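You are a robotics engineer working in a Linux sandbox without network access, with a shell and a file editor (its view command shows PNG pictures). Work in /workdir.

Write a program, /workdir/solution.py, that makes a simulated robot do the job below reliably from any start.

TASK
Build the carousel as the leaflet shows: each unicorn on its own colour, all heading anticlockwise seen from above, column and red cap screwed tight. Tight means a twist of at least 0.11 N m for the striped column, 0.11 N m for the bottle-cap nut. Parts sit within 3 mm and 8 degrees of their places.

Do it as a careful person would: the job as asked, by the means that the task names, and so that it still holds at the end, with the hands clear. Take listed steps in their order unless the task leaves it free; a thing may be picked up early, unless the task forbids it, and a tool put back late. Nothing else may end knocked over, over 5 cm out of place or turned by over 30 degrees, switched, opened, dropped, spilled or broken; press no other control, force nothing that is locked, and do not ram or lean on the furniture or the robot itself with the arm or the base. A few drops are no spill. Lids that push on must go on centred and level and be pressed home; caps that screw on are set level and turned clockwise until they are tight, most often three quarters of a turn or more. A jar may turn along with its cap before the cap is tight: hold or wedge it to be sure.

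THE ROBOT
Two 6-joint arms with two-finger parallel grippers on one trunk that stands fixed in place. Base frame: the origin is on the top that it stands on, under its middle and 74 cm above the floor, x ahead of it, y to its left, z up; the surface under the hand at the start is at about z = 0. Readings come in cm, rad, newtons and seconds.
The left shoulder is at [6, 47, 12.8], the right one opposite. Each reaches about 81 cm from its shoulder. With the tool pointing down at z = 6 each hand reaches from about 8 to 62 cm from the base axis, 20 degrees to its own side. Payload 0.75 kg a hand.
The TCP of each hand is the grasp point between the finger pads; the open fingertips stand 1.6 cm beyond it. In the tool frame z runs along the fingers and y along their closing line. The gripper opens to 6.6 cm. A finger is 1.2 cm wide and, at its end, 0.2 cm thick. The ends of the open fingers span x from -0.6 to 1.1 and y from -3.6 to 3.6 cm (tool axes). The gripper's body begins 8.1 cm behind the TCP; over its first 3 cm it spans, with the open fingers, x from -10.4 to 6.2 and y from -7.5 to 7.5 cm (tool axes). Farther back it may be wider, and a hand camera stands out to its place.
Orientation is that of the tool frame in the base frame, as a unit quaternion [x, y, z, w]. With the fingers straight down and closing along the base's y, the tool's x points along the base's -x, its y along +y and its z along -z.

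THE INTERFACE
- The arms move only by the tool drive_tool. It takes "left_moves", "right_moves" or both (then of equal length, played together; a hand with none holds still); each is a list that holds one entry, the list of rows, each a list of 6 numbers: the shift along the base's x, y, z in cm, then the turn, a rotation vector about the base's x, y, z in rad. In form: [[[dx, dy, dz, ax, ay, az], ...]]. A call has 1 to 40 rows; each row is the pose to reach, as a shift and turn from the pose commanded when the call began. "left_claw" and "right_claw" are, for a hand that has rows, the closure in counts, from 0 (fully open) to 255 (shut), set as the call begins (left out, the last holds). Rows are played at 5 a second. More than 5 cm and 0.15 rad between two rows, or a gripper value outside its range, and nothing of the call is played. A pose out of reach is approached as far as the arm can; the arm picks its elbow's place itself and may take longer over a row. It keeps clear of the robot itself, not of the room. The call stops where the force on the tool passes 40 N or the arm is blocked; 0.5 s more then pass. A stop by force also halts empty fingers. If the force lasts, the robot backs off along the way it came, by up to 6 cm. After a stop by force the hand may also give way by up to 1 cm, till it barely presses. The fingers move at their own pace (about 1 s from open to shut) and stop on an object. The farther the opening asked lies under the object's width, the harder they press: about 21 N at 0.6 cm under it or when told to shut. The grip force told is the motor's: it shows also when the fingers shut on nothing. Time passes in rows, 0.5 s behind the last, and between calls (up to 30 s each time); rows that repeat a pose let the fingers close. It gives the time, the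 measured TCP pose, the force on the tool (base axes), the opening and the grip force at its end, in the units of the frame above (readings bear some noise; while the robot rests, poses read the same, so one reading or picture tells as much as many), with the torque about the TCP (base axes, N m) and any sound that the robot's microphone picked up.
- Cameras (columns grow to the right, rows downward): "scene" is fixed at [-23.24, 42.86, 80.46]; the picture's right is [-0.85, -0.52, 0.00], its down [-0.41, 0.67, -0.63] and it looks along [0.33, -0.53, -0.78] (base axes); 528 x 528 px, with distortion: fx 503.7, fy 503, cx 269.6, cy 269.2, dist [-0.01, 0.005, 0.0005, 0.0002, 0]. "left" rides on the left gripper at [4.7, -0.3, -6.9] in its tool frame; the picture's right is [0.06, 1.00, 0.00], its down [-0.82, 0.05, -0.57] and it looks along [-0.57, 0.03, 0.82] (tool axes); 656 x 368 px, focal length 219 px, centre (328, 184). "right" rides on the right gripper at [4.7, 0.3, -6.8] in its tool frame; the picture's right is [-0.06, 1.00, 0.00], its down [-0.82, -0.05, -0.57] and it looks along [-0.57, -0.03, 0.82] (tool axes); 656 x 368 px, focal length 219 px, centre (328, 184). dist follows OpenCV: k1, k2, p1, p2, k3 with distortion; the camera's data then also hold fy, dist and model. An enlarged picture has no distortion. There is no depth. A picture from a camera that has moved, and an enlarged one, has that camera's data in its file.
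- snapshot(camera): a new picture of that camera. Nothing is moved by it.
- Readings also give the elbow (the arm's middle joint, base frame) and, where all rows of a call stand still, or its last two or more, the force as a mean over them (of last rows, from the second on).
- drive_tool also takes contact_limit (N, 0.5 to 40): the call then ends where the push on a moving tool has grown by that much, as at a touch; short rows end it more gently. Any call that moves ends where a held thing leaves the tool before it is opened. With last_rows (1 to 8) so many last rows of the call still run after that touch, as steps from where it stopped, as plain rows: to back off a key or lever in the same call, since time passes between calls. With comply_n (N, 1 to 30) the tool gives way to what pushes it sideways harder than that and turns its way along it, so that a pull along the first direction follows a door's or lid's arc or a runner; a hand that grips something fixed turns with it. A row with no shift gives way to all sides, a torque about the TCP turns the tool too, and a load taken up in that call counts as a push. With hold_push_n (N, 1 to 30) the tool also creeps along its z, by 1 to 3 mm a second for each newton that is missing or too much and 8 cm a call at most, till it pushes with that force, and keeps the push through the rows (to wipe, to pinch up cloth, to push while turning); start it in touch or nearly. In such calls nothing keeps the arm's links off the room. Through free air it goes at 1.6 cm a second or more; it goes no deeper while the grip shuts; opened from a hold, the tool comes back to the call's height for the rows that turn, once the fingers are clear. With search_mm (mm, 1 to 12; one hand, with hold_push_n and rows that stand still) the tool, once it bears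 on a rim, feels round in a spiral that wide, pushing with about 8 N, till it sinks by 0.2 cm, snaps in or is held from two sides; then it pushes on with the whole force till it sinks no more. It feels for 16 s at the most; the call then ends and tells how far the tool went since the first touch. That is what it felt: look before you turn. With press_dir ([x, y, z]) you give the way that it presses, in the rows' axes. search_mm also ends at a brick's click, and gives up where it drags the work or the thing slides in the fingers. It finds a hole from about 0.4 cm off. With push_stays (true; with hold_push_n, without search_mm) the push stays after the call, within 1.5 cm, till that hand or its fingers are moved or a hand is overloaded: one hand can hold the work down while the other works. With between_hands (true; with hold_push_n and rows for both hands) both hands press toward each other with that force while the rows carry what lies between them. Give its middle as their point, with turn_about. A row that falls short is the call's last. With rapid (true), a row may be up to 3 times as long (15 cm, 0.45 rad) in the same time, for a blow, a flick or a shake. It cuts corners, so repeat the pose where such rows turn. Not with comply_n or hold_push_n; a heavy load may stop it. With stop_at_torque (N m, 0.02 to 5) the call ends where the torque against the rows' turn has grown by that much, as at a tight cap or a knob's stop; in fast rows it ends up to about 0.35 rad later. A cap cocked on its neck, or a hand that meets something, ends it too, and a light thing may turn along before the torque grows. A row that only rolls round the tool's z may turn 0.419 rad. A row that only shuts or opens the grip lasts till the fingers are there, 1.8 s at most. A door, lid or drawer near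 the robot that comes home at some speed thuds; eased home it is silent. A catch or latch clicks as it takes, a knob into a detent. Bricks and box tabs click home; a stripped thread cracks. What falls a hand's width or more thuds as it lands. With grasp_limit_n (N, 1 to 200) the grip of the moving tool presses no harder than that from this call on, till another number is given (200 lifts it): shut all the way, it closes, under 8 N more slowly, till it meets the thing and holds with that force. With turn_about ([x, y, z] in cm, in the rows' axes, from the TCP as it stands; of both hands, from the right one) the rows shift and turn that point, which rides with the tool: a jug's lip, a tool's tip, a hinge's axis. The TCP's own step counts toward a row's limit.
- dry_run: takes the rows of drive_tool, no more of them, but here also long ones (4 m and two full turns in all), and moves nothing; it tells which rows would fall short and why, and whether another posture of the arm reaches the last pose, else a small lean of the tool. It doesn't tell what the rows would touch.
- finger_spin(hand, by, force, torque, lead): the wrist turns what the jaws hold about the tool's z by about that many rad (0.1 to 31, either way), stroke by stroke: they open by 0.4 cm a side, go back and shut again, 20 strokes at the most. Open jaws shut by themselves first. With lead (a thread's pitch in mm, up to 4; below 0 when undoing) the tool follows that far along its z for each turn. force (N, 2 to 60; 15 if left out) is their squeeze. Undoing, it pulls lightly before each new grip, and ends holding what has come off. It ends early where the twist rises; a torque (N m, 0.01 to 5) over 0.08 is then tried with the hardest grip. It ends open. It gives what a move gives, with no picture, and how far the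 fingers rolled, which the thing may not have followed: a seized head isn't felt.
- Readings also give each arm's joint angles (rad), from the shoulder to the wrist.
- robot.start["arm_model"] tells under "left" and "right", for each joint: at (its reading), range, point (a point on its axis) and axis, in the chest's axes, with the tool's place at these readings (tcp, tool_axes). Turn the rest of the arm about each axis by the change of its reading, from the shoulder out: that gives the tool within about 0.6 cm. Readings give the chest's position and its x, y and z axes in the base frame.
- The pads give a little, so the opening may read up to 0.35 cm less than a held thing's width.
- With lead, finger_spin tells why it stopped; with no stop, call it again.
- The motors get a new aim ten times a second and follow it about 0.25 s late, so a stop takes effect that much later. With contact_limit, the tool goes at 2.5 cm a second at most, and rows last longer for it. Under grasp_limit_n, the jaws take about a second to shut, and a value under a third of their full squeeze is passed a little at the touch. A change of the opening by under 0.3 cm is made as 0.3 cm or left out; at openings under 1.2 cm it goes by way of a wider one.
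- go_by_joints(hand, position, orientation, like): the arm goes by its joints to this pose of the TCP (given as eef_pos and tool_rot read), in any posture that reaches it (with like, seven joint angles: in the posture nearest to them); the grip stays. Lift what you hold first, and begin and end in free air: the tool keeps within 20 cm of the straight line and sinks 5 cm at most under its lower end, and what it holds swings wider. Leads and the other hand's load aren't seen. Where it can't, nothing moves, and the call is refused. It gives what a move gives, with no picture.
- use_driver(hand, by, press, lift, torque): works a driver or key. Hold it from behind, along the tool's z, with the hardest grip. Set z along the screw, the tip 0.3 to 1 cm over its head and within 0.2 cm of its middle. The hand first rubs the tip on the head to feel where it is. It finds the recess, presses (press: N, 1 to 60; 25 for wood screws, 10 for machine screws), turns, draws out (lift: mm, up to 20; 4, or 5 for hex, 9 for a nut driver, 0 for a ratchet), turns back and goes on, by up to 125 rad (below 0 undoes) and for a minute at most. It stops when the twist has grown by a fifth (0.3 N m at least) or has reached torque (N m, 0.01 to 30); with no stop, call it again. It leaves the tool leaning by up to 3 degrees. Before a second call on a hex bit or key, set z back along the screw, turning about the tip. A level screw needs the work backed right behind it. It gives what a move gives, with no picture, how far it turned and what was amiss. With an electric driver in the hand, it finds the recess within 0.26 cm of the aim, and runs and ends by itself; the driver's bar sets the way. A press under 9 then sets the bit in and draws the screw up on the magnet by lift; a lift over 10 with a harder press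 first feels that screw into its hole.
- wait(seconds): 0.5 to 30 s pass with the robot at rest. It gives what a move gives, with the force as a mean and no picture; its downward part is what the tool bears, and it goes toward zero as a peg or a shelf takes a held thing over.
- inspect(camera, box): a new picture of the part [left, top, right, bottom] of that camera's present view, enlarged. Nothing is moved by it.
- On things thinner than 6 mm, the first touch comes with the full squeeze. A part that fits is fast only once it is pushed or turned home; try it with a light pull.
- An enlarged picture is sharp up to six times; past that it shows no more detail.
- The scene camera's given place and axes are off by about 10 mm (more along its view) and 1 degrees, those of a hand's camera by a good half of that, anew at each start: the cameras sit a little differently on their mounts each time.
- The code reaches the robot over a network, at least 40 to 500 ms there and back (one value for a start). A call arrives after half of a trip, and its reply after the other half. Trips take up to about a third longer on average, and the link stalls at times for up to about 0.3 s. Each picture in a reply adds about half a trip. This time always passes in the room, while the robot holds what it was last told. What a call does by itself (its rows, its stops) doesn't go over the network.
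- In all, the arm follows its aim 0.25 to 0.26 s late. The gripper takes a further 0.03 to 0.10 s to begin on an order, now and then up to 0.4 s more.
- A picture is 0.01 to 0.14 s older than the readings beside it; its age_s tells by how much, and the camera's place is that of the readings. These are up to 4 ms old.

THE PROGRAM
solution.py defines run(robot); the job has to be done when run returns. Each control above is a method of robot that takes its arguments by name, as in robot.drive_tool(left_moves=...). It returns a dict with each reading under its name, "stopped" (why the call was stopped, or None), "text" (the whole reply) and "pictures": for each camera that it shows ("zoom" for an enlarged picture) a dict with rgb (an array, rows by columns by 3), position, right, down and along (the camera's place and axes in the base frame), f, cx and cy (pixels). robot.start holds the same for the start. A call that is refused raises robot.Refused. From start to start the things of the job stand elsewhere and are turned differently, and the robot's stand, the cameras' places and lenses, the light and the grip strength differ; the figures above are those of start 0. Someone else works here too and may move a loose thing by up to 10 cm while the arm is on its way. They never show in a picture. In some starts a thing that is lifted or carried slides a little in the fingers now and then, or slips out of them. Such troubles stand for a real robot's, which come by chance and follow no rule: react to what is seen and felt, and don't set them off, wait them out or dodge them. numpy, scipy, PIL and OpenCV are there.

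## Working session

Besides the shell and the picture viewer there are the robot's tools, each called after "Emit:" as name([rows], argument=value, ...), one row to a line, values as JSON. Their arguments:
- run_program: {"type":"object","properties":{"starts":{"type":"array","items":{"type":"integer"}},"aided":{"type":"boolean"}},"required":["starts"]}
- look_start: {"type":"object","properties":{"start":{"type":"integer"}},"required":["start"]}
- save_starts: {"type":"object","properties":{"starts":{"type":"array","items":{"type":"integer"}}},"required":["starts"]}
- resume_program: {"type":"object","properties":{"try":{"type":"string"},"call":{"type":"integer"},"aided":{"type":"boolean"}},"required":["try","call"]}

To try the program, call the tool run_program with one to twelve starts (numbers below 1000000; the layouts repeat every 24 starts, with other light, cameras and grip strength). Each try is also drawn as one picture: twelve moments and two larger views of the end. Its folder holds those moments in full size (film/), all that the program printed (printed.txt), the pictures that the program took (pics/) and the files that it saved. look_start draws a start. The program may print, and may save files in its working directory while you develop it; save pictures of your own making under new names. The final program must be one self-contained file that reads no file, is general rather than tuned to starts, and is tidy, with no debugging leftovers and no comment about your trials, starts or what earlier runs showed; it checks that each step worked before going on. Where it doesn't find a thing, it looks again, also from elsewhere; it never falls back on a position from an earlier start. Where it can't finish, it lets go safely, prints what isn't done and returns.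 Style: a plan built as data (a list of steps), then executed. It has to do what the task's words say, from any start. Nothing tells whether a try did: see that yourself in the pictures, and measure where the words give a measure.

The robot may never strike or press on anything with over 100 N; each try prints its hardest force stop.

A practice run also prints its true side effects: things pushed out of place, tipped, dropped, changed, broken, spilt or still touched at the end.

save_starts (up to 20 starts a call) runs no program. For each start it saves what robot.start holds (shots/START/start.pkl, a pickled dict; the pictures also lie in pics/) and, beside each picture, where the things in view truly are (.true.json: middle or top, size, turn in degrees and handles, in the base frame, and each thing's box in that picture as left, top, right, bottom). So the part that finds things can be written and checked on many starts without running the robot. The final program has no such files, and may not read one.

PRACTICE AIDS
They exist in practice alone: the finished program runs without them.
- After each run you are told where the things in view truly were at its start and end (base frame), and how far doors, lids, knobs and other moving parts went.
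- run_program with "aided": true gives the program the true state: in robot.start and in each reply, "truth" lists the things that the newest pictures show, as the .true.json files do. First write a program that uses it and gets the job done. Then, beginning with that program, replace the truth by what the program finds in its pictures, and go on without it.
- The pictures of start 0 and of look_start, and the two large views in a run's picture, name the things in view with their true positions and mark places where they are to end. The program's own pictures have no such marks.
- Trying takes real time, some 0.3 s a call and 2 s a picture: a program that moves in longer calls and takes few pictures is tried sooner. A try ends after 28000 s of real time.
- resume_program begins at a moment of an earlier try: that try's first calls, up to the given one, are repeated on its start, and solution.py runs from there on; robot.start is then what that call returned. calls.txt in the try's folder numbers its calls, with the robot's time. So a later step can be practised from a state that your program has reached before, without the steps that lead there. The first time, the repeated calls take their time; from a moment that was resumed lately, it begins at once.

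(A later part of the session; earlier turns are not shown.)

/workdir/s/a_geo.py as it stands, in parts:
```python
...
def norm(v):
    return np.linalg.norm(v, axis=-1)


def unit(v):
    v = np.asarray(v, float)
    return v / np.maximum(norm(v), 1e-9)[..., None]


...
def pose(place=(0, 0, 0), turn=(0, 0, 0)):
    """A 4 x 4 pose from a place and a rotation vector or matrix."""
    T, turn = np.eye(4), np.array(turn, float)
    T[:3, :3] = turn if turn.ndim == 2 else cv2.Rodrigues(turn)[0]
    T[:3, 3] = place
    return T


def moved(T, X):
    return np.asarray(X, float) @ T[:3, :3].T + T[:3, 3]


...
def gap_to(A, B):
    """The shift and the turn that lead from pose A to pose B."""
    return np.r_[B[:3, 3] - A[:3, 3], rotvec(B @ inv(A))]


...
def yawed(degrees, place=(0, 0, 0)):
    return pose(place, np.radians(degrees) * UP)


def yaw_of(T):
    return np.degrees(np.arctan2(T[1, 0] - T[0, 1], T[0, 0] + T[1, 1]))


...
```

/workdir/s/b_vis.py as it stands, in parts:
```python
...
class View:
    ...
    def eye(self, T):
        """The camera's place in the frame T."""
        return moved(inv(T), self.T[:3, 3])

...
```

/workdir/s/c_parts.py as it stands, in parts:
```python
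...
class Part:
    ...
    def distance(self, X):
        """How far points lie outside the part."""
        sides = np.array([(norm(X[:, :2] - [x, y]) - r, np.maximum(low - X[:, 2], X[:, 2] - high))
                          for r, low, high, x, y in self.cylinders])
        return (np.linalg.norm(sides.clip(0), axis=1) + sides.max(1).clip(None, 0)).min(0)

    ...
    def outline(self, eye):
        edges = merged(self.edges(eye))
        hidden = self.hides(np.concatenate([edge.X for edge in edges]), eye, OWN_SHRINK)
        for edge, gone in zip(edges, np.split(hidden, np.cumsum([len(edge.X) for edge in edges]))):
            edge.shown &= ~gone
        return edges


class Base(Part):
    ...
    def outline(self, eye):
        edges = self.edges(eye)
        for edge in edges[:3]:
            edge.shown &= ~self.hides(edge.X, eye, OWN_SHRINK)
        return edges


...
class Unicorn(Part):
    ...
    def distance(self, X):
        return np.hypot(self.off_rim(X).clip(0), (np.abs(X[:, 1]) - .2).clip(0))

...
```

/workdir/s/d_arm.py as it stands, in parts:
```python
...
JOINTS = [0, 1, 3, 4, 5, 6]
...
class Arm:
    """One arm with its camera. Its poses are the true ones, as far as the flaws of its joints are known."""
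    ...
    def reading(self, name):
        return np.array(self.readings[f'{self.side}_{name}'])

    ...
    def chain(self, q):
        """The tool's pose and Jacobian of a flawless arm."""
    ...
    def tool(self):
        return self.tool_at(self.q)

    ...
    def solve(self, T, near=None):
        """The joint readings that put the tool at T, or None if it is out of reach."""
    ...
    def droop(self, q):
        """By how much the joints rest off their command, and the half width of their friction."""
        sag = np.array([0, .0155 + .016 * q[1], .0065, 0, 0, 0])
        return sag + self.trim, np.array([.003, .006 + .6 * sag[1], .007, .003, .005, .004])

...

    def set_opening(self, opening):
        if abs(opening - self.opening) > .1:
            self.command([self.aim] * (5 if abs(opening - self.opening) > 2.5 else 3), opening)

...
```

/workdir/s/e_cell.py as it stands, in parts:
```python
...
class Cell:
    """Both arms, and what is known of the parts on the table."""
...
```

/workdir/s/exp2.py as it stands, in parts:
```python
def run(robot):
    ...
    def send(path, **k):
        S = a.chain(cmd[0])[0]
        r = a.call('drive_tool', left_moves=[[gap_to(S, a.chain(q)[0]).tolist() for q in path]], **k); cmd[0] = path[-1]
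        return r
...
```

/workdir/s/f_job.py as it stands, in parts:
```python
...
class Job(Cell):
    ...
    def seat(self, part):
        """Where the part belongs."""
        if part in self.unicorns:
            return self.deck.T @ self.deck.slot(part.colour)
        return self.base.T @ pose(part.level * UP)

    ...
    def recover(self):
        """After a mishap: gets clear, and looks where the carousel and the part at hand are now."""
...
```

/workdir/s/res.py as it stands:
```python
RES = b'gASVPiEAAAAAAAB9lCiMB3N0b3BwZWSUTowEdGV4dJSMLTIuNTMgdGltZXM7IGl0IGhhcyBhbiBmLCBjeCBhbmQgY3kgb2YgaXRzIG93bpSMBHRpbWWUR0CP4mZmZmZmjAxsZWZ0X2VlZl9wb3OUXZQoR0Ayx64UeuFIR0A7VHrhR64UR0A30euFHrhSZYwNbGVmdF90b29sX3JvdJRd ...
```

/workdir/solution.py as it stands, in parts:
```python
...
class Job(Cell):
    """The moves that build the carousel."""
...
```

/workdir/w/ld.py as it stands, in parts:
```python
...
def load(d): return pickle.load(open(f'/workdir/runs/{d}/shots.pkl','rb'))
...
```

```bash
cd /workdir/s; cat dev.py exp12.py; cd ../w; cat lb.py f1.py v.py prof.py
```

```text
# ================================================================ development only
import pickle, time, traceback, sys
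SHOTS = []
_look = Arm.look
def _look2(self, at=None):
    v = _look(self, at)
    f = sys._getframe(2).f_code.co_name
    SHOTS.append(dict(rgb=v.image.clip(0,255).astype(np.uint8), f=v.focal, c=v.centre, T=v.T, lens=self.lens.T, q=v.q, side=self.side, opening=self.opening,
                      covered=np.packbits(v.covered), tag=f, truth=self.readings.get('truth'), time=self.readings['time'], flaws=self.flaws.copy(),
                      tool=self.tool, parts={p.name: p.T for p in CELL[0].parts} if CELL else None))
    v.n = len(SHOTS) - 1
    return v
Arm.look = _look2
CELL = []
_look3 = Cell.look
def _look4(self, arm, at=None):
    v = _look3(self, arm, at)
    SHOTS[-1].update(covered=np.packbits(v.covered), tag=sys._getframe(1).f_code.co_name)
    return v
Cell.look = _look4
_init = Cell.__init__
def _init2(self, robot):
    _init(self, robot); CELL[:] = [self]
Cell.__init__ = _init2
def save(robot, **more):
    pickle.dump(dict(shots=SHOTS, prof=PROF['log'], start={k: v for k, v in robot.start.items() if k != 'pictures'}, **more), open('shots.pkl', 'wb'))
def r2(x, n=2):
    return np.round(np.asarray(x, float), n).tolist()
def show(T):
    return f'{r2(T[:3,3])} yaw {yaw_of(T):.1f} tilt {r2(np.degrees(T[:2,2]),1)}'
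def showgap(g):
    return f'{r2(g[:3])} {r2(np.degrees(g[3:]),1)}'
def now():
    return CELL[0].arms[0].readings['time']
def trace(cls, name, after=None):
    inner = getattr(cls, name)
    def outer(self, *a, **k):
        r = inner(self, *a, **k)
        print(f'{now():.0f} {name}', after(self, r, *a, **k) if after else '')
        return r
    setattr(cls, name, outer)
_fit = Fit.__init__
FITS = []
def _fit2(self, views, outline, guess, *a, **k):
    _fit(self, views, outline, guess, *a, **k)
    FITS.append(f'[#{",".join(str(getattr(v, "n", "")) for v in views)} sh {self.share:.2f} sup {self.support:.0f} d {showgap(gap_to(guess, self.T))}]')
Fit.__init__ = _fit2
def lastfits(n):
    r = f'{len(FITS)}x' + max(FITS, key=lambda f: float(f.split()[2]) * float(f.split()[4]), default=''); FITS.clear()
    return r
def force(a):
    return f"F {r2(a.reading('wrist_force'), 1)} M {r2(a.reading('wrist_torque'))} open {a.opening}"
def tru(name):
    for s in SHOTS[::-1]:
        for x in s['truth'] or []:
            if name in x['name']:
                return x
trace(Job, 'refit', lambda s, r, arm, part, *a: f'{part.name} {r} {lastfits(1)}')
trace(Job, 'register', lambda s, r, *a: lastfits(1))
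trace(Job, 'measure', lambda s, r, arm, *a: f'{lastfits(1)} off {showgap(gap_to(s.seat(arm.load), arm.load.T))}')
trace(Job, 'take', lambda s, r, arm, part, g: f'{part.name} grip {r2(arm.grip[:3, 3])} {r2(arm.grip[:3, 2])} {force(arm)}')
trace(Job, 'watch', lambda s, r, arm, *a: f'{r2(arm.tool[:3, 3], 1)} {r2(arm.tool[:3, 2])}')
def state(c):
    return dict(parts={p.name: p.T for p in c.parts}, built=[p.name for p in c.built], fixtures=[f.T for f in c.fixtures],
                arms=[dict(flaws=a.flaws, lens=a.lens.T, focal=a.lens.focal, tint=a.tint, load=a.load and a.load.name, grip=a.grip, aim=a.aim, trim=a.trim) for a in c.arms])
CALLS = [0]
_call = Arm.call
def _call2(self, control, **k):
    CALLS[0] += 1
    w, t, cpu = time.time(), self.readings['time'], time.process_time() - PROF['cpu']
    r = _call(self, control, **k)
    PROF['cpu'] = time.process_time()
    PROF['log'].append((control, time.time() - w, self.readings['time'] - t, cpu, [f.name for f in traceback.extract_stack()[1:-1]]))
    return r
PROF = dict(cpu=time.process_time(), log=[])
Arm.call = _call2
STATES = {}
def mark(c, label):
    STATES[CALLS[0]] = pickle.loads(pickle.dumps(state(c)))
    print(f'== {label}: call {CALLS[0]} t {now():.0f}')
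trace(Job, 'check_load', lambda s, r, arm: f'{lastfits(1)} part {show(arm.load.T)} true {truly(arm.load)}')
TN = {'spacer': 'spacer', 'cap': 'nut', 'deck': 'carousel deck', 'canopy': 'striped canopy', 'column': 'column', 'base': 'carousel base'}
def truly(part):
    x = tru(TN.get(part.name) or part.colour + ' carousel')
    return x and (x['centre'], x['yaw'], x['tilt'])
def resumed(robot):
    """a job with the state that RES holds"""
    import base64
    start, st, n = pickle.loads(base64.b64decode(RES))
    class R:
        def __getattr__(s, k): return getattr(robot, k)
    r = R(); r.__dict__['start'] = dict(start, **{k: v for k, v in robot.start.items() if k not in ('pictures', 'arm_model')})
    r.start['pictures'] = {h: dict(rgb=np.zeros((368, 656, 3), np.uint8), f=219, cx=328, cy=184, position=[0, 0, 0], right=[1, 0, 0], down=[0, 1, 0], along=[0, 0, 1]) for h in ('left', 'right')}
    c = Job(r); by = {p.name: p for p in c.parts}
    for k, T in st['parts'].items(): by[k].T = pose(T[:3, 3], rotvec(T))
    c.built = [by[k] for k in st['built']]
    for a, d in zip(c.arms, st['arms']):
        a.flaws, a.lens.T, a.tint, a.load, a.grip = d['flaws'], d['lens'], d['tint'], d['load'] and by[d['load']], d['grip']
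        a.lens.focal, a.aim, a.trim = d['focal'], d['aim'], d['trim']
        if a.load: a.load.held = True
    CALLS[0] = n
    return c, r
_settle = Arm.settle
def _settle2(self, T, *a, **k):
    n = CALLS[0]; r = _settle(self, T, *a, **k)
    print(f'{now():.0f} settle n{CALLS[0] - n} {showgap(gap_to(T, self.tool))}')
    return r
Arm.settle = _settle2
trace(Job, 'insert', lambda s, r, arm, *a: f'{showgap(gap_to(s.seat(arm.load), arm.load.T))} {force(arm)}')
trace(Arm, 'wring', lambda s, r, *a: r2(r))
trace(Arm, 'spin', lambda s, r, *a: f'{r} {r2(s.q[5])}')
trace(Cell, 'search', lambda s, r, views, part, *a: f'{part.name} {len(views)} {r2(r[:2])} {show(r[2]) if r[2] is not None else None}' if part.T is not None or r[0] > .25 else '')
trace(Job, 'turn_deck', lambda s, r, arm, *a: f'deck {show(s.deck.T)} {force(arm)}')
trace(Job, 'check_seat', lambda s, r, arm, part: f'{truly(part)} deck {truly(s.deck)} {show(s.deck.T)}')
def run(robot):
    c, robot = resumed(robot)
    try:
        c.column.T = c.seat(c.column); c.canopy.T = c.seat(c.canopy)
        part = c.cap
        m, arm, part, grasp = c.choose([part])
        print(m, arm.side, r2(grasp[:3, 2]))
        w = c.other(arm); c.rest(w)
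        c.take(arm, part, grasp); c.lift(arm)
        mark(c, 'cap lifted')
        turn = c.bring(arm, part, c.marks(part))
        mark(c, 'cap brought')
        c.line_up(arm, w, c.marks(part), turn)
        mark(c, 'cap hover')
        for z in (-.2, -.5, -.9):
            arm.slide(raised(c.seat(part) @ turn, c.entry(part) + z) @ inv(arm.grip), .25)
            print('read', c.height(part))
            c.measure(arm, w, c.marks(part))
            print(z, c.height(part), c.entry(part), force(arm), truly(part), truly(c.canopy), truly(c.column))
        mark(c, 'cap on')
        c.release(arm)
        c.look(w, c.canopy.frame())
        print('released', truly(part))
        part.T = raised(c.seat(part), truly(part)[0][2] - .7 - part.level)
        mark(c, 'cap released')
        c.rest(arm)
        arm = min(c.arms, key=lambda a: norm(a.shoulder - part.place))
        c.rest(c.other(arm))
        yaws = [(abs(q[5] - ROLL), yaw) for yaw in range(0, 360, 10) for q in [arm.solve(raised(part.T @ part.grasp(yaw), 4))] if q is not None]
        c.take(arm, part, part.grasp(min(yaws)[1]))
        mark(c, 'cap taken')
        for k in range(5):
            seated = arm.spin(part.place * [1, 1, 0], .2)
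            c.regrip(arm, part)
            print(seated, show(part.T), truly(part), truly(c.canopy), truly(c.column), truly(c.base))
            if seated:
                arm.wring(part.place * [1, 1, 0], .35, .2)
                c.look(arm, part.frame())
                print(show(part.T), truly(part), truly(c.canopy), truly(c.column), truly(c.base))
                break
    except Exception:
        traceback.print_exc()
    save(robot, states=STATES)
import os,sys,pickle,glob
os.chdir('/workdir/w')
for f in sorted(glob.glob('/workdir/s/[a-z]_*.py')): exec(compile(open(f).read(),f,'exec'))
from ld import load,sheet
def r2(x,n=2): return np.round(np.asarray(x,float),n).tolist()
def show(T): return f'{r2(T[:3,3])} yaw {yaw_of(T):.1f} tilt {r2(np.degrees(T[:2,2]),1)}'
def view_of(s):
    if 'position' in s: return View(s)
    v=View.__new__(View); v.image=s['rgb'].astype(np.float32); v.focal=s['f']; v.centre=s['c']; v.T=s['T']; v.maps={}
    v.covered=np.unpackbits(s['covered'])[:v.image[...,0].size].reshape(v.image.shape[:2]); v.q=s.get('q'); return v
def truth(L,name):
    if isinstance(L,dict): L=L['start']['truth']
    return [x for x in L if name in x['name']][0]
def draw(view,outline,T,k=1,mask=False,reach=3):
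    im=view.image.copy()
    if mask: im[view.covered>0]=im[view.covered>0]*.6+[0,0,80]
    im=cv2.resize(im.clip(0,255).astype(np.uint8),None,fx=k,fy=k,interpolation=cv2.INTER_CUBIC)
    if outline is None: return im
    E=outline(view.eye(T))
    dot=lambda u,c,r:cv2.circle(im,tuple(np.round(((u+.5)*k-.5)*16).astype(int)),r,c,-1,cv2.LINE_AA,4)
    for e in E:
        for u in view.project(moved(T,e.X[e.shown])):
            if np.abs(u).max()<5000: dot(u,(255,0,0),14)
    for u in find_edges(view,E,T,reach)[0][1]: dot(u,(0,255,0),10)
    return im
class Stub:
    def __init__(s,D,k=0):
        s.start=dict(D['start'],pictures=pickle.load(open(f'/workdir/shots/{k}/start.pkl','rb'))['pictures'])
def cell_of(D):
    c=Cell(Stub(D))
    for a in c.arms:
        sh=[s for s in D['shots'] if s['side']==a.side]
        if sh: a.lens.T=sh[-1]['lens']; a.flaws=sh[-1]['flaws']
    return c
def load2(d): return pickle.load(open(f'/workdir/runs/{d}/shots2.pkl','rb'))
TN={'spacer':'spacer','cap':'nut','deck':'carousel deck','canopy':'striped canopy','column':'column','base':'carousel base'}
def true_pose(D,part):
    t=truth(D,TN.get(part.name) or part.colour+' carousel'); c=np.array(t['centre']); h=t['size'][2]
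    return yawed(t['yaw']-90*(part.name=='deck'),c-[0,0,h/2]),t
def job_of(D,s=None):
    c=Job(Stub(D)); s=s or D['shots'][-1]
    for p in c.parts: p.T=s["parts"][p.name]; p.held=p.T is not None and p in c.unicorns and any(norm(p.place-t["tool"][:3,3])<5.5 and t["opening"]<1 for t in D["shots"] if abs(t["time"]-s["time"])<3)
    return c
def part_of(c,name): return [p for p in c.parts if p.name.startswith(name)][0]
def overlay(D,i,names,mask=True,k=1,reach=.6):
    """fits each named part alone and draws it"""
    s=D['shots'][i]; c=job_of(D,s); v=view_of(s); E=[]; txt=str(i)
    for n in names:
        p=part_of(c,n); o=c.outline([p],p.T); f=Fit([v],o,p.T,(.5,p.slack),reach); txt+=f' {n} {f.share:.2f} {f.support:.0f}'
        E+=[e.moved(f.T) for e in o(v.eye(f.T))]
    return draw(v,lambda e:E,pose(),k,mask),txt
exec(open('/workdir/w/lb.py').read())
import json,time
class R:
    def __init__(s,k): s.start=pickle.load(open(f'/workdir/shots/{k}/start.pkl','rb'))
def layout(k):
    c=Job(R(k)); L={}
    for f in glob.glob(f'/workdir/shots/{k}/**/*.true.json',recursive=True):
        D=json.load(open(f))
        for x in (D if isinstance(D,list) else D.get('things',D)): L[x['name']]=x
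    L=list(L.values())
    for p in c.parts:
        try: p.T=true_pose(L,p)[0]
        except IndexError: p.T=None
    for a in c.arms:
        q=a.solve(c.rest_pose(a)); j=np.zeros(7); j[JOINTS]=q
        a.readings[a.side+'_joint angles']=j; a.readings[a.side+'_eef_pos']=a.chain(q)[0][:3,3]; a.readings[a.side+'_elbow']=a.shoulder+[0,0,30]
    return c
if __name__=='__main__':
  for k in map(int,sys.argv[1:]):
    c=layout(k)
    if any(u.T is None for u in c.unicorns): print(k,'missing'); continue
    arm=c.arms[int(c.unicorns[0].place[1]<0)]
    if k==0: print(arm.limits)
    c.column.T=c.seat(c.column); c.spacer.T=c.seat(c.spacer); c.deck.T=c.seat(c.deck)
    P=[(y,p) for y in (0,180) for p in (-35,-27,-20,20,27,35)]
    print(k,'base',r2(c.base.place[:2]),'dist',r2(norm((c.base.place-arm.shoulder)[:2]),1), 'heading',round(arm.heading(c.base.place)))
    for u in c.unicorns:
        room=c.gauge(arm,u.width+1.6,[u],False)
        print('  pick %-7s'%u.colour,r2(u.place[:2],0),round(yaw_of(u.T)),' '.join('%4.1f'%min(room(u.T@u.grasp(*g)),room(raised(u.T@u.grasp(*g),3))) if arm.solve(u.T@u.grasp(*g)) is not None else '   -' for g in P))
    u=c.unicorns[0]; was=u.T
    for d in range(0,360,30):
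        c.deck.T=c.base.T@yawed(d+arm.heading(c.base.place)-yaw_of(c.base.T),c.deck.level*UP)
        for v in c.unicorns: v.T=c.seat(v)
        room=c.gauge(arm,u.width+1.2,[u],False); out=[]
        for g in P:
            T=u.T@u.grasp(*g); q=arm.solve(raised(T,2.7))
            out.append('        -' if q is None or arm.solve(T,q) is None else '%4.1f/%4.2f'%(room(T),q[2]))
        print('  slot at %3d'%d,' '.join(out))
exec(open('/workdir/w/lb.py').read())
# v.py run scale cols idx[:names] ...
D=load(sys.argv[1]); ims=[]; L=[]
for a in sys.argv[4:]:
    i,_,n=a.partition(':')
    if n: im,t=overlay(D,int(i),n.split(','),mask=False)
    else: im,t=D['shots'][int(i)]['rgb'],i
    ims.append(im); L.append(t)
sheet(ims,'a.png',int(sys.argv[3]),float(sys.argv[2]),L)
import pickle,sys,collections,numpy as np
D=pickle.load(open(f'/workdir/runs/{sys.argv[1]}/shots.pkl','rb')); L=D['prof']
A=collections.defaultdict(lambda:np.zeros(4))
for c,w,t,cpu,st in L: A[c]+=[1,w,t,cpu]
print('by control: n wall sim cpu'); [print('  %-14s'%k,v.round(1)) for k,v in A.items()]
A=collections.defaultdict(lambda:np.zeros(4))
skip={'outer','run','<module>','_settle2','_look2','_look4','call','command','play','picture','_call2','put_on','look','execute','attempt'}
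for c,w,t,cpu,st in L:
    st=st[st.index('run'):] if 'run' in st else st
    A['/'.join([s for s in st if s not in skip][:int(sys.argv[2])])]+=[1,w,t,cpu]
for k,v in A.items(): print('  %-40s'%k,v.round(0))
print('total',sum(A.values()).round(0))
```

```bash
cd /workdir/s; mkdir -p old; mv exp*.py old/; cp dev.py old/dev_old.py
cat > dev.py <<'EOF'


# ================================================================ development only
import pickle, time, traceback, sys, base64, zlib
SHOTS, CELL, FITS, CALLS, STATES, STEP = [], [], [], [0], {}, [0]
LOG = open('log.txt', 'w')
def log(*a):
    print(f'{now():.0f} c{CALLS[0]}', *a, file=LOG, flush=True)
def now():
    return CELL[0].arms[0].readings['time'] if CELL else 0
def r2(x, n=2):
    return np.round(np.asarray(x, float), n).tolist()
def show(T):
    return 'None' if T is None else f'{r2(T[:3,3])} yaw {yaw_of(T):.1f} tilt {r2(np.degrees(T[:2,2]),1)}'
def showgap(g):
    return f'{r2(g[:3])} {r2(np.degrees(g[3:]),1)}'
def force(a):
    return f"F {r2(a.reading('wrist_force'), 1)} M {r2(a.reading('wrist_torque'))} open {a.opening}"
_look = Cell.look
def _look2(self, arm, at=None):
    v = _look(self, arm, at)
    SHOTS.append(dict(rgb=v.image.clip(0, 255).astype(np.uint8), f=v.focal, c=v.centre, T=v.T, lens=arm.lens.T, q=v.q, side=arm.side, opening=arm.opening,
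                      covered=np.packbits(v.covered), tag=sys._getframe(1).f_code.co_name, truth=arm.readings.get('truth'), time=arm.readings['time'],
                      flaws=arm.flaws.copy(), tool=arm.tool, parts={p.name: p.T for p in self.parts}, held=[p.name for p in self.parts if p.held],
                      built=[p.name for p in self.built], call=CALLS[0]))
    v.n = len(SHOTS) - 1
    return v
Cell.look = _look2
_init = Cell.__init__
def _init2(self, robot):
    _init(self, robot); CELL[:] = [self]
Cell.__init__ = _init2
def save(robot):
    pickle.dump(dict(shots=SHOTS, prof=PROF['log'], states=STATES, start={k: v for k, v in robot.start.items() if k != 'pictures'}), open('shots.pkl', 'wb'))
def trace(cls, name, after=None):
    inner = getattr(cls, name)
    def outer(self, *a, **k):
        try:
            r = inner(self, *a, **k)
        except Trouble as t:
            log(name, 'FAILED', t, lastfits())
            raise
        text = after(self, r, *a, **k) if after else ''
        if text is not None:
            log(name, text)
        return r
    setattr(cls, name, outer)
_fit = Fit.__init__
def _fit2(self, views, outline, guess, *a, **k):
    _fit(self, views, outline, guess, *a, **k)
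    FITS.append((self.merit, f'[#{",".join(str(getattr(v, "n", "")) for v in views)} sh {self.share:.2f} sup {self.support:.0f} d {showgap(gap_to(guess, self.T))}]'))
Fit.__init__ = _fit2
def lastfits():
    r = f'{len(FITS)}x' + max(FITS)[1] if FITS else ''; FITS.clear()
    return r
TN = {'spacer': 'spacer', 'cap': 'nut', 'deck': 'carousel deck', 'canopy': 'striped canopy', 'column': 'column', 'base': 'carousel base'}
def truly(part):
    name = TN.get(part.name) or part.colour + ' carousel'
    for s in SHOTS[:-3:-1]:
        for x in s['truth'] or []:
            if name in x['name']:
                return f"TRUE {x['centre']} {x['yaw']} {x.get('tilt')}"
    return ''
trace(Job, 'refit', lambda s, r, arm, part, *a: f'{part.name} {lastfits()}')
trace(Job, 'register', lambda s, r, *a: f'{r is not None} {lastfits()}')
trace(Job, 'measure', lambda s, r, arm: f'{lastfits()} off {showgap(gap_to(s.seat(arm.load), arm.load.T))}')
trace(Job, 'take', lambda s, r, arm, part, g: f'{arm.side} {part.name} grip {r2(arm.grip[:3, 3])} {r2(arm.grip[:3, 2])} {force(arm)}')
trace(Job, 'watch', lambda s, r, arm, *a: f'{r2(arm.tool[:3, 3], 1)} {r2(arm.tool[:3, 2])}')
trace(Job, 'check_load', lambda s, r, arm: None if arm.load.flat else f'{lastfits()} part {show(arm.load.T)} {truly(arm.load)}')
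trace(Job, 'insert', lambda s, r, arm, *a: f'{showgap(gap_to(s.seat(arm.load), arm.load.T))} {force(arm)}')
trace(Job, 'line_up', lambda s, r, arm, *a: '')
trace(Arm, 'wring', lambda s, r, *a: r2(r))
trace(Arm, 'spin', lambda s, r, *a: f'{r} {r2(s.q[5])}')
trace(Arm, 'find_mount', lambda s, r: f'{r:.2f} {r2(s.lens.T[:3, 3])} {lastfits()[:0]}')
trace(Cell, 'find_base', lambda s, r, v: f'{lastfits()}')
trace(Cell, 'adjust', lambda s, r, v: f'{r2(r, 1)}' if len(v) % 4 == 0 else None)
trace(Cell, 'search', lambda s, r, views, part, *a: f'{part.name} {len(views)} {r2(r[:2])} {show(r[2])} {lastfits()[:0]}' if part.T is not None or r[0] > .25 else None)
trace(Job, 'choose', lambda s, r, parts: None if sys._getframe(2).f_code.co_name == 'turn_deck' else f'{r[0]:.1f} {r[1] and r[1].side} {r[2] and r[2].name}')
trace(Job, 'turn_deck', lambda s, r, arm, *a: f'deck {show(s.deck.T)} {force(arm)}')
trace(Job, 'regrip', lambda s, r, arm, part: f'{show(part.T)} {truly(part)}')
trace(Job, 'check_seat', lambda s, r, arm, part, *a: f'{part.name} {lastfits()} {show(part.T)} {truly(part)} base {truly(s.base)}')
trace(Cell, 'travel', lambda *a, **k: None)
_settle = Arm.settle
def _settle2(self, T, *a, **k):
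    n = CALLS[0]; r = _settle(self, T, *a, **k)
    log(f'settle n{CALLS[0] - n} {showgap(gap_to(T, self.tool))}')
    return r
Arm.settle = _settle2
PROF = dict(cpu=time.process_time(), log=[])
_call = Arm.call
def _call2(self, control, **k):
    CALLS[0] += 1
    w, t, cpu = time.time(), self.readings['time'], time.process_time() - PROF['cpu']
    try:
        r = _call(self, control, **k)
    except Trouble as trouble:
        CALLS[0] -= 1
        log('REFUSED', control, trouble)
        raise
    PROF['cpu'] = time.process_time()
    stack = [f.name for f in traceback.extract_stack()[1:-1]]
    PROF['log'].append((control, time.time() - w, self.readings['time'] - t, cpu, stack))
    if r.get('stopped') or 'thud' in r.get('text', '') or 'crack' in r.get('text', ''):
        log('STOPPED', self.side, [s for s in stack if s not in ('outer', '_settle2')][-5:], r.get('stopped'), force(self), [l for l in r['text'].split('\n') if 'thud' in l or 'crack' in l])
    return r
Arm.call = _call2
def mark(c, label, recover=False):
    name = lambda p: p and p.name
    own = {k: (('part', v.name) if isinstance(v, Part) else ('arm', v.side) if isinstance(v, Arm) else ('plain', v))
           for k, v in vars(c).items() if k not in BASIC}
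    STATES[CALLS[0]] = pickle.loads(pickle.dumps(dict(parts={p.name: p.T for p in c.parts}, built=[p.name for p in c.built], step=STEP[0], recover=recover, own=own,
                arms=[dict(flaws=a.flaws, lens=a.lens.T, focal=a.lens.focal, tint=a.tint, load=name(a.load), grip=a.grip, aim=a.aim, trim=a.trim) for a in c.arms])))
    log(f'== {label}')
BASIC = 'arms base deck canopy column unicorns cap spacer parts fixtures built'.split()
_carry = carry_out
def carry_out(job, step, names):
    mark(job, PLAN[STEP[0]][0])
    r = _carry(job, step, names)
    STEP[0] += 1
    return r
_recover = Job.recover
def _recover2(self, *a):
    mark(self, 'recover', True)
    return _recover(self, *a)
Job.recover = _recover2
_print = print
def print(*a, **k):
    if 'file' not in k:
        log('PRINT', *a)
        a = (f'{now():.0f} c{CALLS[0]} s{STEP[0]}',) + a
    _print(*a, **k)
def resumed(robot):
    """a job with the state that RES holds"""
    start, st, n = pickle.loads(base64.b64decode(RES))
    class R:
        def __getattr__(s, k): return getattr(robot, k)
    r = R(); r.__dict__['start'] = dict(start, **{k: v for k, v in robot.start.items() if k not in ('pictures', 'arm_model')})
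    r.start['pictures'] = {h: dict(rgb=np.zeros((368, 656, 3), np.uint8), f=219, cx=328, cy=184, position=[0, 0, 0], right=[1, 0, 0], down=[0, 1, 0], along=[0, 0, 1]) for h in ('left', 'right')}
    c = Job(r); by = {p.name: p for p in c.parts}
    for k, T in st['parts'].items(): by[k].T = T
    c.built = [by[k] for k in st['built']]
    for a, d in zip(c.arms, st['arms']):
        a.flaws, a.lens.T, a.tint, a.load, a.grip = d['flaws'], d['lens'], d['tint'], d['load'] and by[d['load']], d['grip']
        a.lens.focal, a.aim, a.trim = d['focal'], d['aim'], d['trim']
        if a.load: a.load.held = True
    for k, (kind, v) in st.get('own', {}).items():
        setattr(c, k, by[v] if kind == 'part' else c.arms[v == 'right'] if kind == 'arm' else v)
    CALLS[0], STEP[0] = n, st.get('step', 0)
    return c, r, st
_run = run
def run(robot):
    w = time.time()
    try:
        if 'RES' in globals():
            c, robot, st = resumed(robot)
            if 'experiment' in globals():
                experiment(c)
            else:
                if st.get('recover'):
                    part = c.part
                    try:
                        c.recover()
                        PLAN[STEP[0]][1](c, [p for p in c.parts if p.name in PLAN[STEP[0]][2]])
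                        STEP[0] += 1
                    except Trouble as t:
                        print('Trouble', t); return
                while STEP[0] < min(len(PLAN), globals().get('UNTIL', 99)) and carry_out(c, *PLAN[STEP[0]][1:]):
                    pass
        else:
            _run(robot)
    except Exception:
        log(traceback.format_exc())
        print(traceback.format_exc()[-300:])
    finally:
        save(robot)
        print(f'wall {time.time() - w:.0f}')
EOF
cat > ../w/mock.py <<'EOF'
"""logic test: ideal robot, ideal sight"""
import os,sys,pickle,glob,json,random
k=int(sys.argv[1]); RATE=float(sys.argv[2]) if len(sys.argv)>2 else 0
os.makedirs(f'/workdir/w/mock/{k}',exist_ok=True); os.chdir(f'/workdir/w/mock/{k}')
for f in sorted(glob.glob('/workdir/s/[a-z]_*.py')): exec(compile(open(f).read(),f,'exec'))
random.seed(k)
L={}
for f in glob.glob(f'/workdir/shots/{k}/**/*.true.json',recursive=True):
    D=json.load(open(f))
    for x in (D if isinstance(D,list) else D.get('things',D)): L[x['name']]=x
TN={'spacer':'spacer','cap':'nut','deck':'carousel deck','canopy':'striped canopy','column':'column','base':'carousel base'}
def true_pose(part):
    t=[x for n,x in L.items() if (TN.get(part.name) or part.colour+' carousel') in n]
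    if not t: print('layout incomplete',part.name); os._exit(0)
    t=t[0]; return yawed(t['yaw']-90*(part.name=='deck'),np.array(t['centre'])-[0,0,t['size'][2]/2])
class Mock:
    class Refused(Exception): pass
    def __init__(s):
        s.start=pickle.load(open(f'/workdir/shots/{k}/start.pkl','rb')); s.r={a:b for a,b in s.start.items() if a not in('pictures','truth')}
        s.arms={h:Arm(None,s.r,h) for h in('left','right')}; s.cmd={h:a.q for h,a in s.arms.items()}; s.turned=0
        for a in s.arms.values(): a.limits=np.array(s.start['arm_model'][a.side]['range'])[JOINTS]
    def rest(s,h):
        a=s.arms[h]; q=s.cmd[h]+a.droop(s.cmd[h])[0]; j=np.zeros(7); j[JOINTS]=q; T=a.chain(q)[0]
        s.r[h+'_joint angles']=j.tolist(); s.r[h+'_eef_pos']=T[:3,3].tolist()
        M=np.eye(4)
        for i in range(2):
            p,R=moved(M,a.pivots[i]),cv2.Rodrigues(M[:3,:3]@a.axes[i]*(q[i]-a.zero[i]))[0]; M=pose(p-R@p,R)@M
        s.r[h+'_elbow']=moved(M,a.pivots[2]).tolist()
    def reply(s,dt,**m):
        s.r['time']+=dt; return dict(dict(s.r,stopped=None,text='',pictures={}),**m)
    def go_by_joints(s,hand,position,orientation,like):
        a=s.arms[hand]; s.cmd[hand]=a.solve(pose(position,Rotation.from_quat(orientation).as_matrix()),np.array(like)[JOINTS]); s.rest(hand); return s.reply(1)
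    def drive_tool(s,stop_at_torque=None,**k):
        h='left' if 'left_moves' in k else 'right'; a=s.arms[h]; rows=np.array(k[h+'_moves'][0]); T0=P=a.chain(s.cmd[h])[0]; stop=None
        Ts=[pose(T0[:3,3]+r[:3],pose(turn=r[3:])[:3,:3]@T0[:3,:3]) for r in rows]
        for A,B in zip([T0]+Ts,Ts):
            g=gap_to(A,B); roll=abs(unit(g[3:])@A[:3,2])>.999
            if norm(g[:3])>5 or norm(g[3:])>(.419 if roll else .15): raise s.Refused(f'row too long {g}')
        if stop_at_torque:
            s.turned+=1
            if s.turned%2==0: Ts=Ts[:len(Ts)//2]; stop='torque'
        for T in Ts:
            q=a.solve(T,s.cmd[h])
            if q is None: print('row out of reach'); continue
            s.cmd[h]=q
        s.rest(h)
        if h+'_claw' in k:
            o=6.6*(1-k[h+'_claw']/255); tool=a.tool
            near=[p for p in CELL[0].parts if p.T is not None and p.distance(moved(inv(p.T),moved(tool,[[.3,0,1]])))[0]<.3]
            s.r[h+'_opening']=round(max([o]+[p.width-.1 for p in near]),2)
        s.r[h+'_wrist_torque']=(-.25*a.tool[:3,2]).tolist()
        return s.reply(len(Ts)*.2+.8,stopped=stop)
    def snapshot(s,camera,box=None):
        a=s.arms[camera]; T=a.tool@a.lens.T
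        p=dict(rgb=np.full((368,656,3),100,np.uint8),f=219,cx=328,cy=184,position=T[:3,3],right=T[:3,0],down=T[:3,1],along=T[:3,2])
        return s.reply(.5,pictures={camera:p,'zoom':p})
    inspect=snapshot
class Fit:
    def __init__(s,views,outline,guess,slack,reach=.6):
        for v in views: outline(v.eye(guess))
        s.T,s.share,s.support,s.sought,s.merit,s.spread=guess,.9,100,110,90,np.zeros(6)+.01
_bf=best_fit
def best_fit(*a,**k):
    f=_bf(*a,**k)
    if random.random()<RATE: f.share=.1
    return f
def _search(self,views,part,low,high):
    T=part.T if part.T is not None else true_pose(part)
    return (.8,.8,T) if (T[:2,3]>low).all() and (T[:2,3]<high).all() else (0,0,None)
Cell.search=_search
def _fb(self,view):
    f=Fit([],None,true_pose(self.base),None); return f
Cell.find_base=_fb
Arm.find_mount=lambda s:1.
if os.path.exists('/workdir/w/mock_more.py'): exec(open('/workdir/w/mock_more.py').read())
exec(compile(open('/workdir/s/dev.py').read(),'/workdir/s/dev.py','exec'))
def save(r): pass
run(Mock())
EOF
cd ../w; time python3 mock.py 5; tail -5 mock/5/log.txt
```

```text
Traceback (most recent call last):
  File "/workdir/w/mock.py", line 78, in <module>
    run(Mock())
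        ~~~~^^
  File "/workdir/w/mock.py", line 20, in __init__
    s.arms={h:Arm(None,s.r,h) for h in('left','right')}; s.cmd={h:a.q for h,a in s.arms.items()}; s.turned=0
              ~~~^^^^^^^^^^^^
  File "/workdir/s/d_arm.py", line 62, in __init__
    model = robot.start['arm_model'][side]
            ^^^^^^^^^^^
AttributeError: 'NoneType' object has no attribute 'start'

real	0m0.441s
user	0m0.497s
sys	0m0.069s
```

```bash
cd /workdir/w; sed -i 's/Arm(None,s.r,h)/Arm(s,s.r,h)/' mock.py; time python3 mock.py 5; tail -25 mock/5/log.txt
```

```text
756 c338 s15 The carousel is built.
756 c338 s15 wall 24
680 c302 measure 1x[#80,81 sh 0.90 sup 100 d [0.0, 0.0, 0.0] [-0.0, -0.0, -0.0]] off [-0.01, 0.01, 1.85] [-0.0, -0.0, -120.0]
682 c303 settle n1 [-0.0, 0.0, 0.0] [-0.0, -0.0, 0.0]
682 c303 line_up 
685 c304 insert [-0.0, 0.0, 0.03] [-0.0, 0.0, -120.0] F [0.2, -0.3, -0.9] M [-0.0, 0.0, 0.25] open 2.9
693 c308 watch [13.8, -8.2, 26.4] [0.57, 0.52, -0.64]
694 c309 register True 1x[#82 sh 0.90 sup 100 d [0.0, 0.0, 0.0] [0.0, 0.0, -0.0]]
694 c309 check_seat cap 1x[#82 sh 0.90 sup 100 d [0.0, 0.0, 0.0] [0.0, 0.0, 0.0]] [20.21, -1.99, 18.47] yaw 150.0 tilt [0.0, 0.0]  base 
694 c309 == cap screwed tight
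704 c312 refit cap 1x[#83 sh 0.90 sup 100 d [0.0, 0.0, 0.0] [0.0, 0.0, 0.0]]
707 c314 settle n1 [-0.01, -0.03, -0.01] [0.0, 0.0, -0.0]
708 c315 refit cap 1x[#84 sh 0.90 sup 100 d [0.0, 0.0, 0.0] [0.0, 0.0, 0.0]]
710 c316 settle n1 [-0.0, -0.01, -0.0] [0.0, 0.0, -0.0]
711 c317 take right cap grip [0.3, -0.0, 1.95] [0.0, -0.0, -1.0] F [0.3, 0.2, 0.5] M [0.0, -0.0, 0.25] open 2.9
721 c320 STOPPED right ['carry_out', 'carry_out', 'screw', 'spin', 'command'] torque F [0.3, 0.2, 0.5] M [-0.0, -0.0, 0.25] open 2.9 []
723 c322 spin True 1.68
728 c325 refit cap 1x[#85 sh 0.90 sup 100 d [0.0, 0.0, 0.0] [-0.0, -0.0, 0.0]]
729 c326 settle n1 [0.01, 0.02, 0.03] [-0.0, -0.0, 0.0]
731 c327 regrip [20.14, -2.2, 18.93] yaw -0.0 tilt [-0.0, 0.0] 
736 c331 wring 0.25
751 c336 watch [26.9, 1.5, 27.4] [-0.55, -0.33, -0.77]
752 c337 register True 1x[#86 sh 0.90 sup 100 d [0.0, 0.0, 0.0] [0.0, 0.0, 0.0]]
752 c337 check_seat cap 1x[#86 sh 0.90 sup 100 d [0.0, 0.0, 0.0] [0.0, 0.0, 0.0]] [20.14, -2.2, 18.07] yaw -90.0 tilt [0.0, 0.0]  base 
752 c337 == hands clear
756 c338 PRINT The carousel is built.
756 c338 PRINT wall 24
real	0m24.789s
user	0m24.804s
sys	0m0.148s
```

```bash
cd /workdir/w; ls ../shots | tr '\n' ' '; export OMP_NUM_THREADS=1 OPENBLAS_NUM_THREADS=1; seq 0 23 | xargs -P 2 -I{} sh -c 'python3 mock.py {} 2>&1 | sed "s/^/{}: /" | tail -8'
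```

```text
0 1 10 11 12 13 14 15 16 17 18 19 2 20 21 22 23 3 4 5 6 7 8 9 0: 359 c164 s6 Trouble: there is no free way for the left hand.
0: 364 c168 s6 Trouble: there is no free way for the left hand.
0: 368 c171 s6 Trouble: there is no free way for the left hand.
0: 372 c174 s6 Trouble: there is no free way for the left hand.
0: 375 c177 s6 Trouble: there is no free way for the left hand.
0: 379 c180 s7 The hands could not be cleared: there is no free way for the left hand.
0: 379 c180 s7 Not done: first unicorn on its colour; second unicorn on its colour; third unicorn on its colour; fourth unicorn on its colour; fifth unicorn on its colour; canopy on the column; cap on the stud; cap screwed tight; hands clear
0: 379 c180 s7 wall 13
1: 325 c152 s6 Trouble: there is no free way for the left hand.
1: 336 c158 s6 Trouble: there is no free way for the left hand.
1: 344 c163 s6 Trouble: there is no free way for the left hand.
1: 353 c168 s6 Trouble: there is no free way for the left hand.
1: 361 c173 s6 Trouble: there is no free way for the left hand.
1: 382 c185 s7 Not done: first unicorn on its colour; second unicorn on its colour; third unicorn on its colour; fourth unicorn on its colour; fifth unicorn on its colour; canopy on the column; cap on the stud; cap screwed tight; hands clear
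1: 382 c185 s7 wall 14
3: 5 c3 s0 ])[0]; j=np.zeros(7); j[JOINTS]=q; T=a.chain(q)[0]
3:                             ~~~~~~~^^^^^^^^^^
3:   File "/workdir/s/d_arm.py", line 176, in droop
3:     sag = np.array([0, .0155 + .016 * q[1], .0065, 0, 0, 0])
3:                                       ~^^^
3: TypeError: 'NoneType' object is not subscriptable
3: 
3: 5 c3 s0 wall 0
4: 498 c222 s8 Trouble: there is no free way for the left hand.
4: 573 c253 s10 Trouble: no hand can get at the blue unicorn.
4: 587 c261 s10 Trouble: no hand can get at the blue unicorn.
4: 598 c268 s10 Trouble: no hand can get at the blue unicorn.
4: 609 c275 s10 Trouble: no hand can get at the blue unicorn.
4: 620 c282 s10 Trouble: no hand can get at the blue unicorn.
4: 624 c285 s11 Not done: fifth unicorn on its colour; canopy on the column; cap on the stud; cap screwed tight; hands clear
4: 624 c285 s11 wall 22
2: 427 c194 s7 Trouble: there is no free way for the left hand.
2: 497 c224 s8 Trouble: there is no free way for the right hand.
2: 503 c228 s8 Trouble: there is no free way for the right hand.
2: 785 c358 s15 The carousel is built.
2: 785 c358 s15 wall 27
6: 487 c222 s8 Trouble: there is no free way for the right hand.
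6: 492 c226 s8 Trouble: there is no free way for the right hand.
6: 496 c229 s8 Trouble: there is no free way for the right hand.
6: 500 c232 s8 Trouble: there is no free way for the right hand.
6: 503 c235 s8 Trouble: there is no free way for the right hand.
6: 507 c238 s9 The hands could not be cleared: there is no free way for the right hand.
6: 507 c238 s9 Not done: third unicorn on its colour; fourth unicorn on its colour; fifth unicorn on its colour; canopy on the column; cap on the stud; cap screwed tight; hands clear
6: 507 c238 s9 wall 19
5: 756 c338 s15 The carousel is built.
5: 756 c338 s15 wall 24
7: 358 c167 s6 row out of reach
7: 750 c338 s15 The carousel is built.
7: 750 c338 s15 wall 24
8: 364 c167 s6 Trouble: there is no free way for the left hand.
8: 761 c344 s15 The carousel is built.
8: 761 c344 s15 wall 26
9: 416 c188 s7 Trouble: there is no free way for the left hand.
9: 456 c207 s8 Trouble: there is no free way for the left hand.
9: 466 c213 s8 Trouble: there is no free way for the left hand.
9: 473 c218 s8 Trouble: there is no free way for the left hand.
9: 481 c223 s8 Trouble: there is no free way for the left hand.
9: 488 c228 s8 Trouble: there is no free way for the left hand.
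9: 506 c239 s9 Not done: third unicorn on its colour; fourth unicorn on its colour; fifth unicorn on its colour; canopy on the column; cap on the stud; cap screwed tight; hands clear
9: 506 c239 s9 wall 20
10: 479 c214 s8 Trouble: there is no free way for the left hand.
10: 755 c340 s15 The carousel is built.
10: 755 c340 s15 wall 24
11: 483 c220 s8 Trouble: there is no free way for the right hand.
11: 488 c224 s8 Trouble: there is no free way for the right hand.
11: 491 c227 s8 Trouble: there is no free way for the right hand.
11: 495 c230 s8 Trouble: there is no free way for the right hand.
11: 498 c233 s8 Trouble: there is no free way for the right hand.
11: 502 c236 s9 The hands could not be cleared: there is no free way for the right hand.
11: 502 c236 s9 Not done: third unicorn on its colour; fourth unicorn on its colour; fifth unicorn on its colour; canopy on the column; cap on the stud; cap screwed tight; hands clear
11: 502 c236 s9 wall 18
13: 352 c164 s6 Trouble: there is no free way for the left hand.
13: 357 c168 s6 Trouble: there is no free way for the left hand.
13: 361 c171 s6 Trouble: there is no free way for the left hand.
13: 365 c174 s6 Trouble: there is no free way for the left hand.
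13: 368 c177 s6 Trouble: there is no free way for the left hand.
13: 372 c180 s7 The hands could not be cleared: there is no free way for the left hand.
13: 372 c180 s7 Not done: first unicorn on its colour; second unicorn on its colour; third unicorn on its colour; fourth unicorn on its colour; fifth unicorn on its colour; canopy on the column; cap on the stud; cap screwed tight; hands clear
13: 372 c180 s7 wall 12
12: 751 c343 s15 The carousel is built.
12: 751 c343 s15 wall 27
15: 349 c161 s6 Trouble: there is no free way for the left hand.
15: 354 c165 s6 Trouble: there is no free way for the left hand.
15: 358 c168 s6 Trouble: there is no free way for the left hand.
15: 362 c171 s6 Trouble: there is no free way for the left hand.
15: 365 c174 s6 Trouble: there is no free way for the left hand.
15: 369 c177 s7 The hands could not be cleared: there is no free way for the left hand.
15: 369 c177 s7 Not done: first unicorn on its colour; second unicorn on its colour; third unicorn on its colour; fourth unicorn on its colour; fifth unicorn on its colour; canopy on the column; cap on the stud; cap screwed tight; hands clear
15: 369 c177 s7 wall 13
14: 585 c261 s10 row out of reach
14: 745 c338 s15 The carousel is built.
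14: 745 c338 s15 wall 26
17: 130 c54 s2 Trouble: no hand can get at the spacer.
17: 138 c60 s2 Trouble: no hand can get at the spacer.
17: 149 c67 s2 Trouble: no hand can get at the spacer.
17: 159 c74 s2 Trouble: no hand can get at the spacer.
17: 169 c81 s2 Trouble: no hand can get at the spacer.
17: 173 c84 s3 Not done: spacer on the stud; deck on the spacer; column on the stud; column screwed tight; first unicorn on its colour; second unicorn on its colour; third unicorn on its colour; fourth unicorn on its colour; fifth unicorn on its colour; canopy on the column; cap on the stud; cap screwed tight; hands clear
17: 173 c84 s3 wall 5
16: 15 c9 s0 row out of reach
16: 15 c9 s0 row out of reach
16: 418 c191 s7 Trouble: there is no free way for the left hand.
16: 738 c339 s15 The carousel is built.
16: 738 c339 s15 wall 25
18: 411 c189 s7 Trouble: there is no free way for the left hand.
18: 416 c193 s7 Trouble: there is no free way for the left hand.
18: 420 c196 s7 Trouble: there is no free way for the left hand.
18: 423 c199 s7 Trouble: there is no free way for the left hand.
18: 427 c202 s7 Trouble: there is no free way for the left hand.
18: 431 c205 s8 The hands could not be cleared: there is no free way for the left hand.
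18: 431 c205 s8 Not done: second unicorn on its colour; third unicorn on its colour; fourth unicorn on its colour; fifth unicorn on its colour; canopy on the column; cap on the stud; cap screwed tight; hands clear
18: 431 c205 s8 wall 15
19: 351 c163 s6 Trouble: there is no free way for the left hand.
19: 489 c219 s8 Trouble: there is no free way for the left hand.
19: 760 c344 s15 The carousel is built.
19: 760 c344 s15 wall 23
20: 467 c212 s8 Trouble: there is no free way for the left hand.
20: 745 c341 s15 The carousel is built.
20: 745 c341 s15 wall 22
22: 352 c165 s6 Trouble: there is no free way for the left hand.
22: 357 c169 s6 Trouble: there is no free way for the left hand.
22: 361 c172 s6 Trouble: there is no free way for the left hand.
22: 364 c175 s6 Trouble: there is no free way for the left hand.
22: 368 c178 s6 Trouble: there is no free way for the left hand.
22: 372 c181 s7 The hands could not be cleared: there is no free way for the left hand.
22: 372 c181 s7 Not done: first unicorn on its colour; second unicorn on its colour; third unicorn on its colour; fourth unicorn on its colour; fifth unicorn on its colour; canopy on the column; cap on the stud; cap screwed tight; hands clear
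22: 372 c181 s7 wall 13
21: 411 c187 s7 Trouble: there is no free way for the left hand.
21: 745 c339 s15 The carousel is built.
21: 745 c339 s15 wall 23
23: 408 c191 s7 row out of reach
23: 410 c191 s7 Trouble: there is no free way for the right hand.
23: 414 c194 s7 Trouble: there is no free way for the right hand.
23: 417 c197 s7 Trouble: there is no free way for the right hand.
23: 421 c200 s7 Trouble: there is no free way for the right hand.
23: 425 c203 s8 The hands could not be cleared: there is no free way for the right hand.
23: 425 c203 s8 Not done: second unicorn on its colour; third unicorn on its colour; fourth unicorn on its colour; fifth unicorn on its colour; canopy on the column; cap on the stud; cap screwed tight; hands clear
23: 425 c203 s8 wall 16
```

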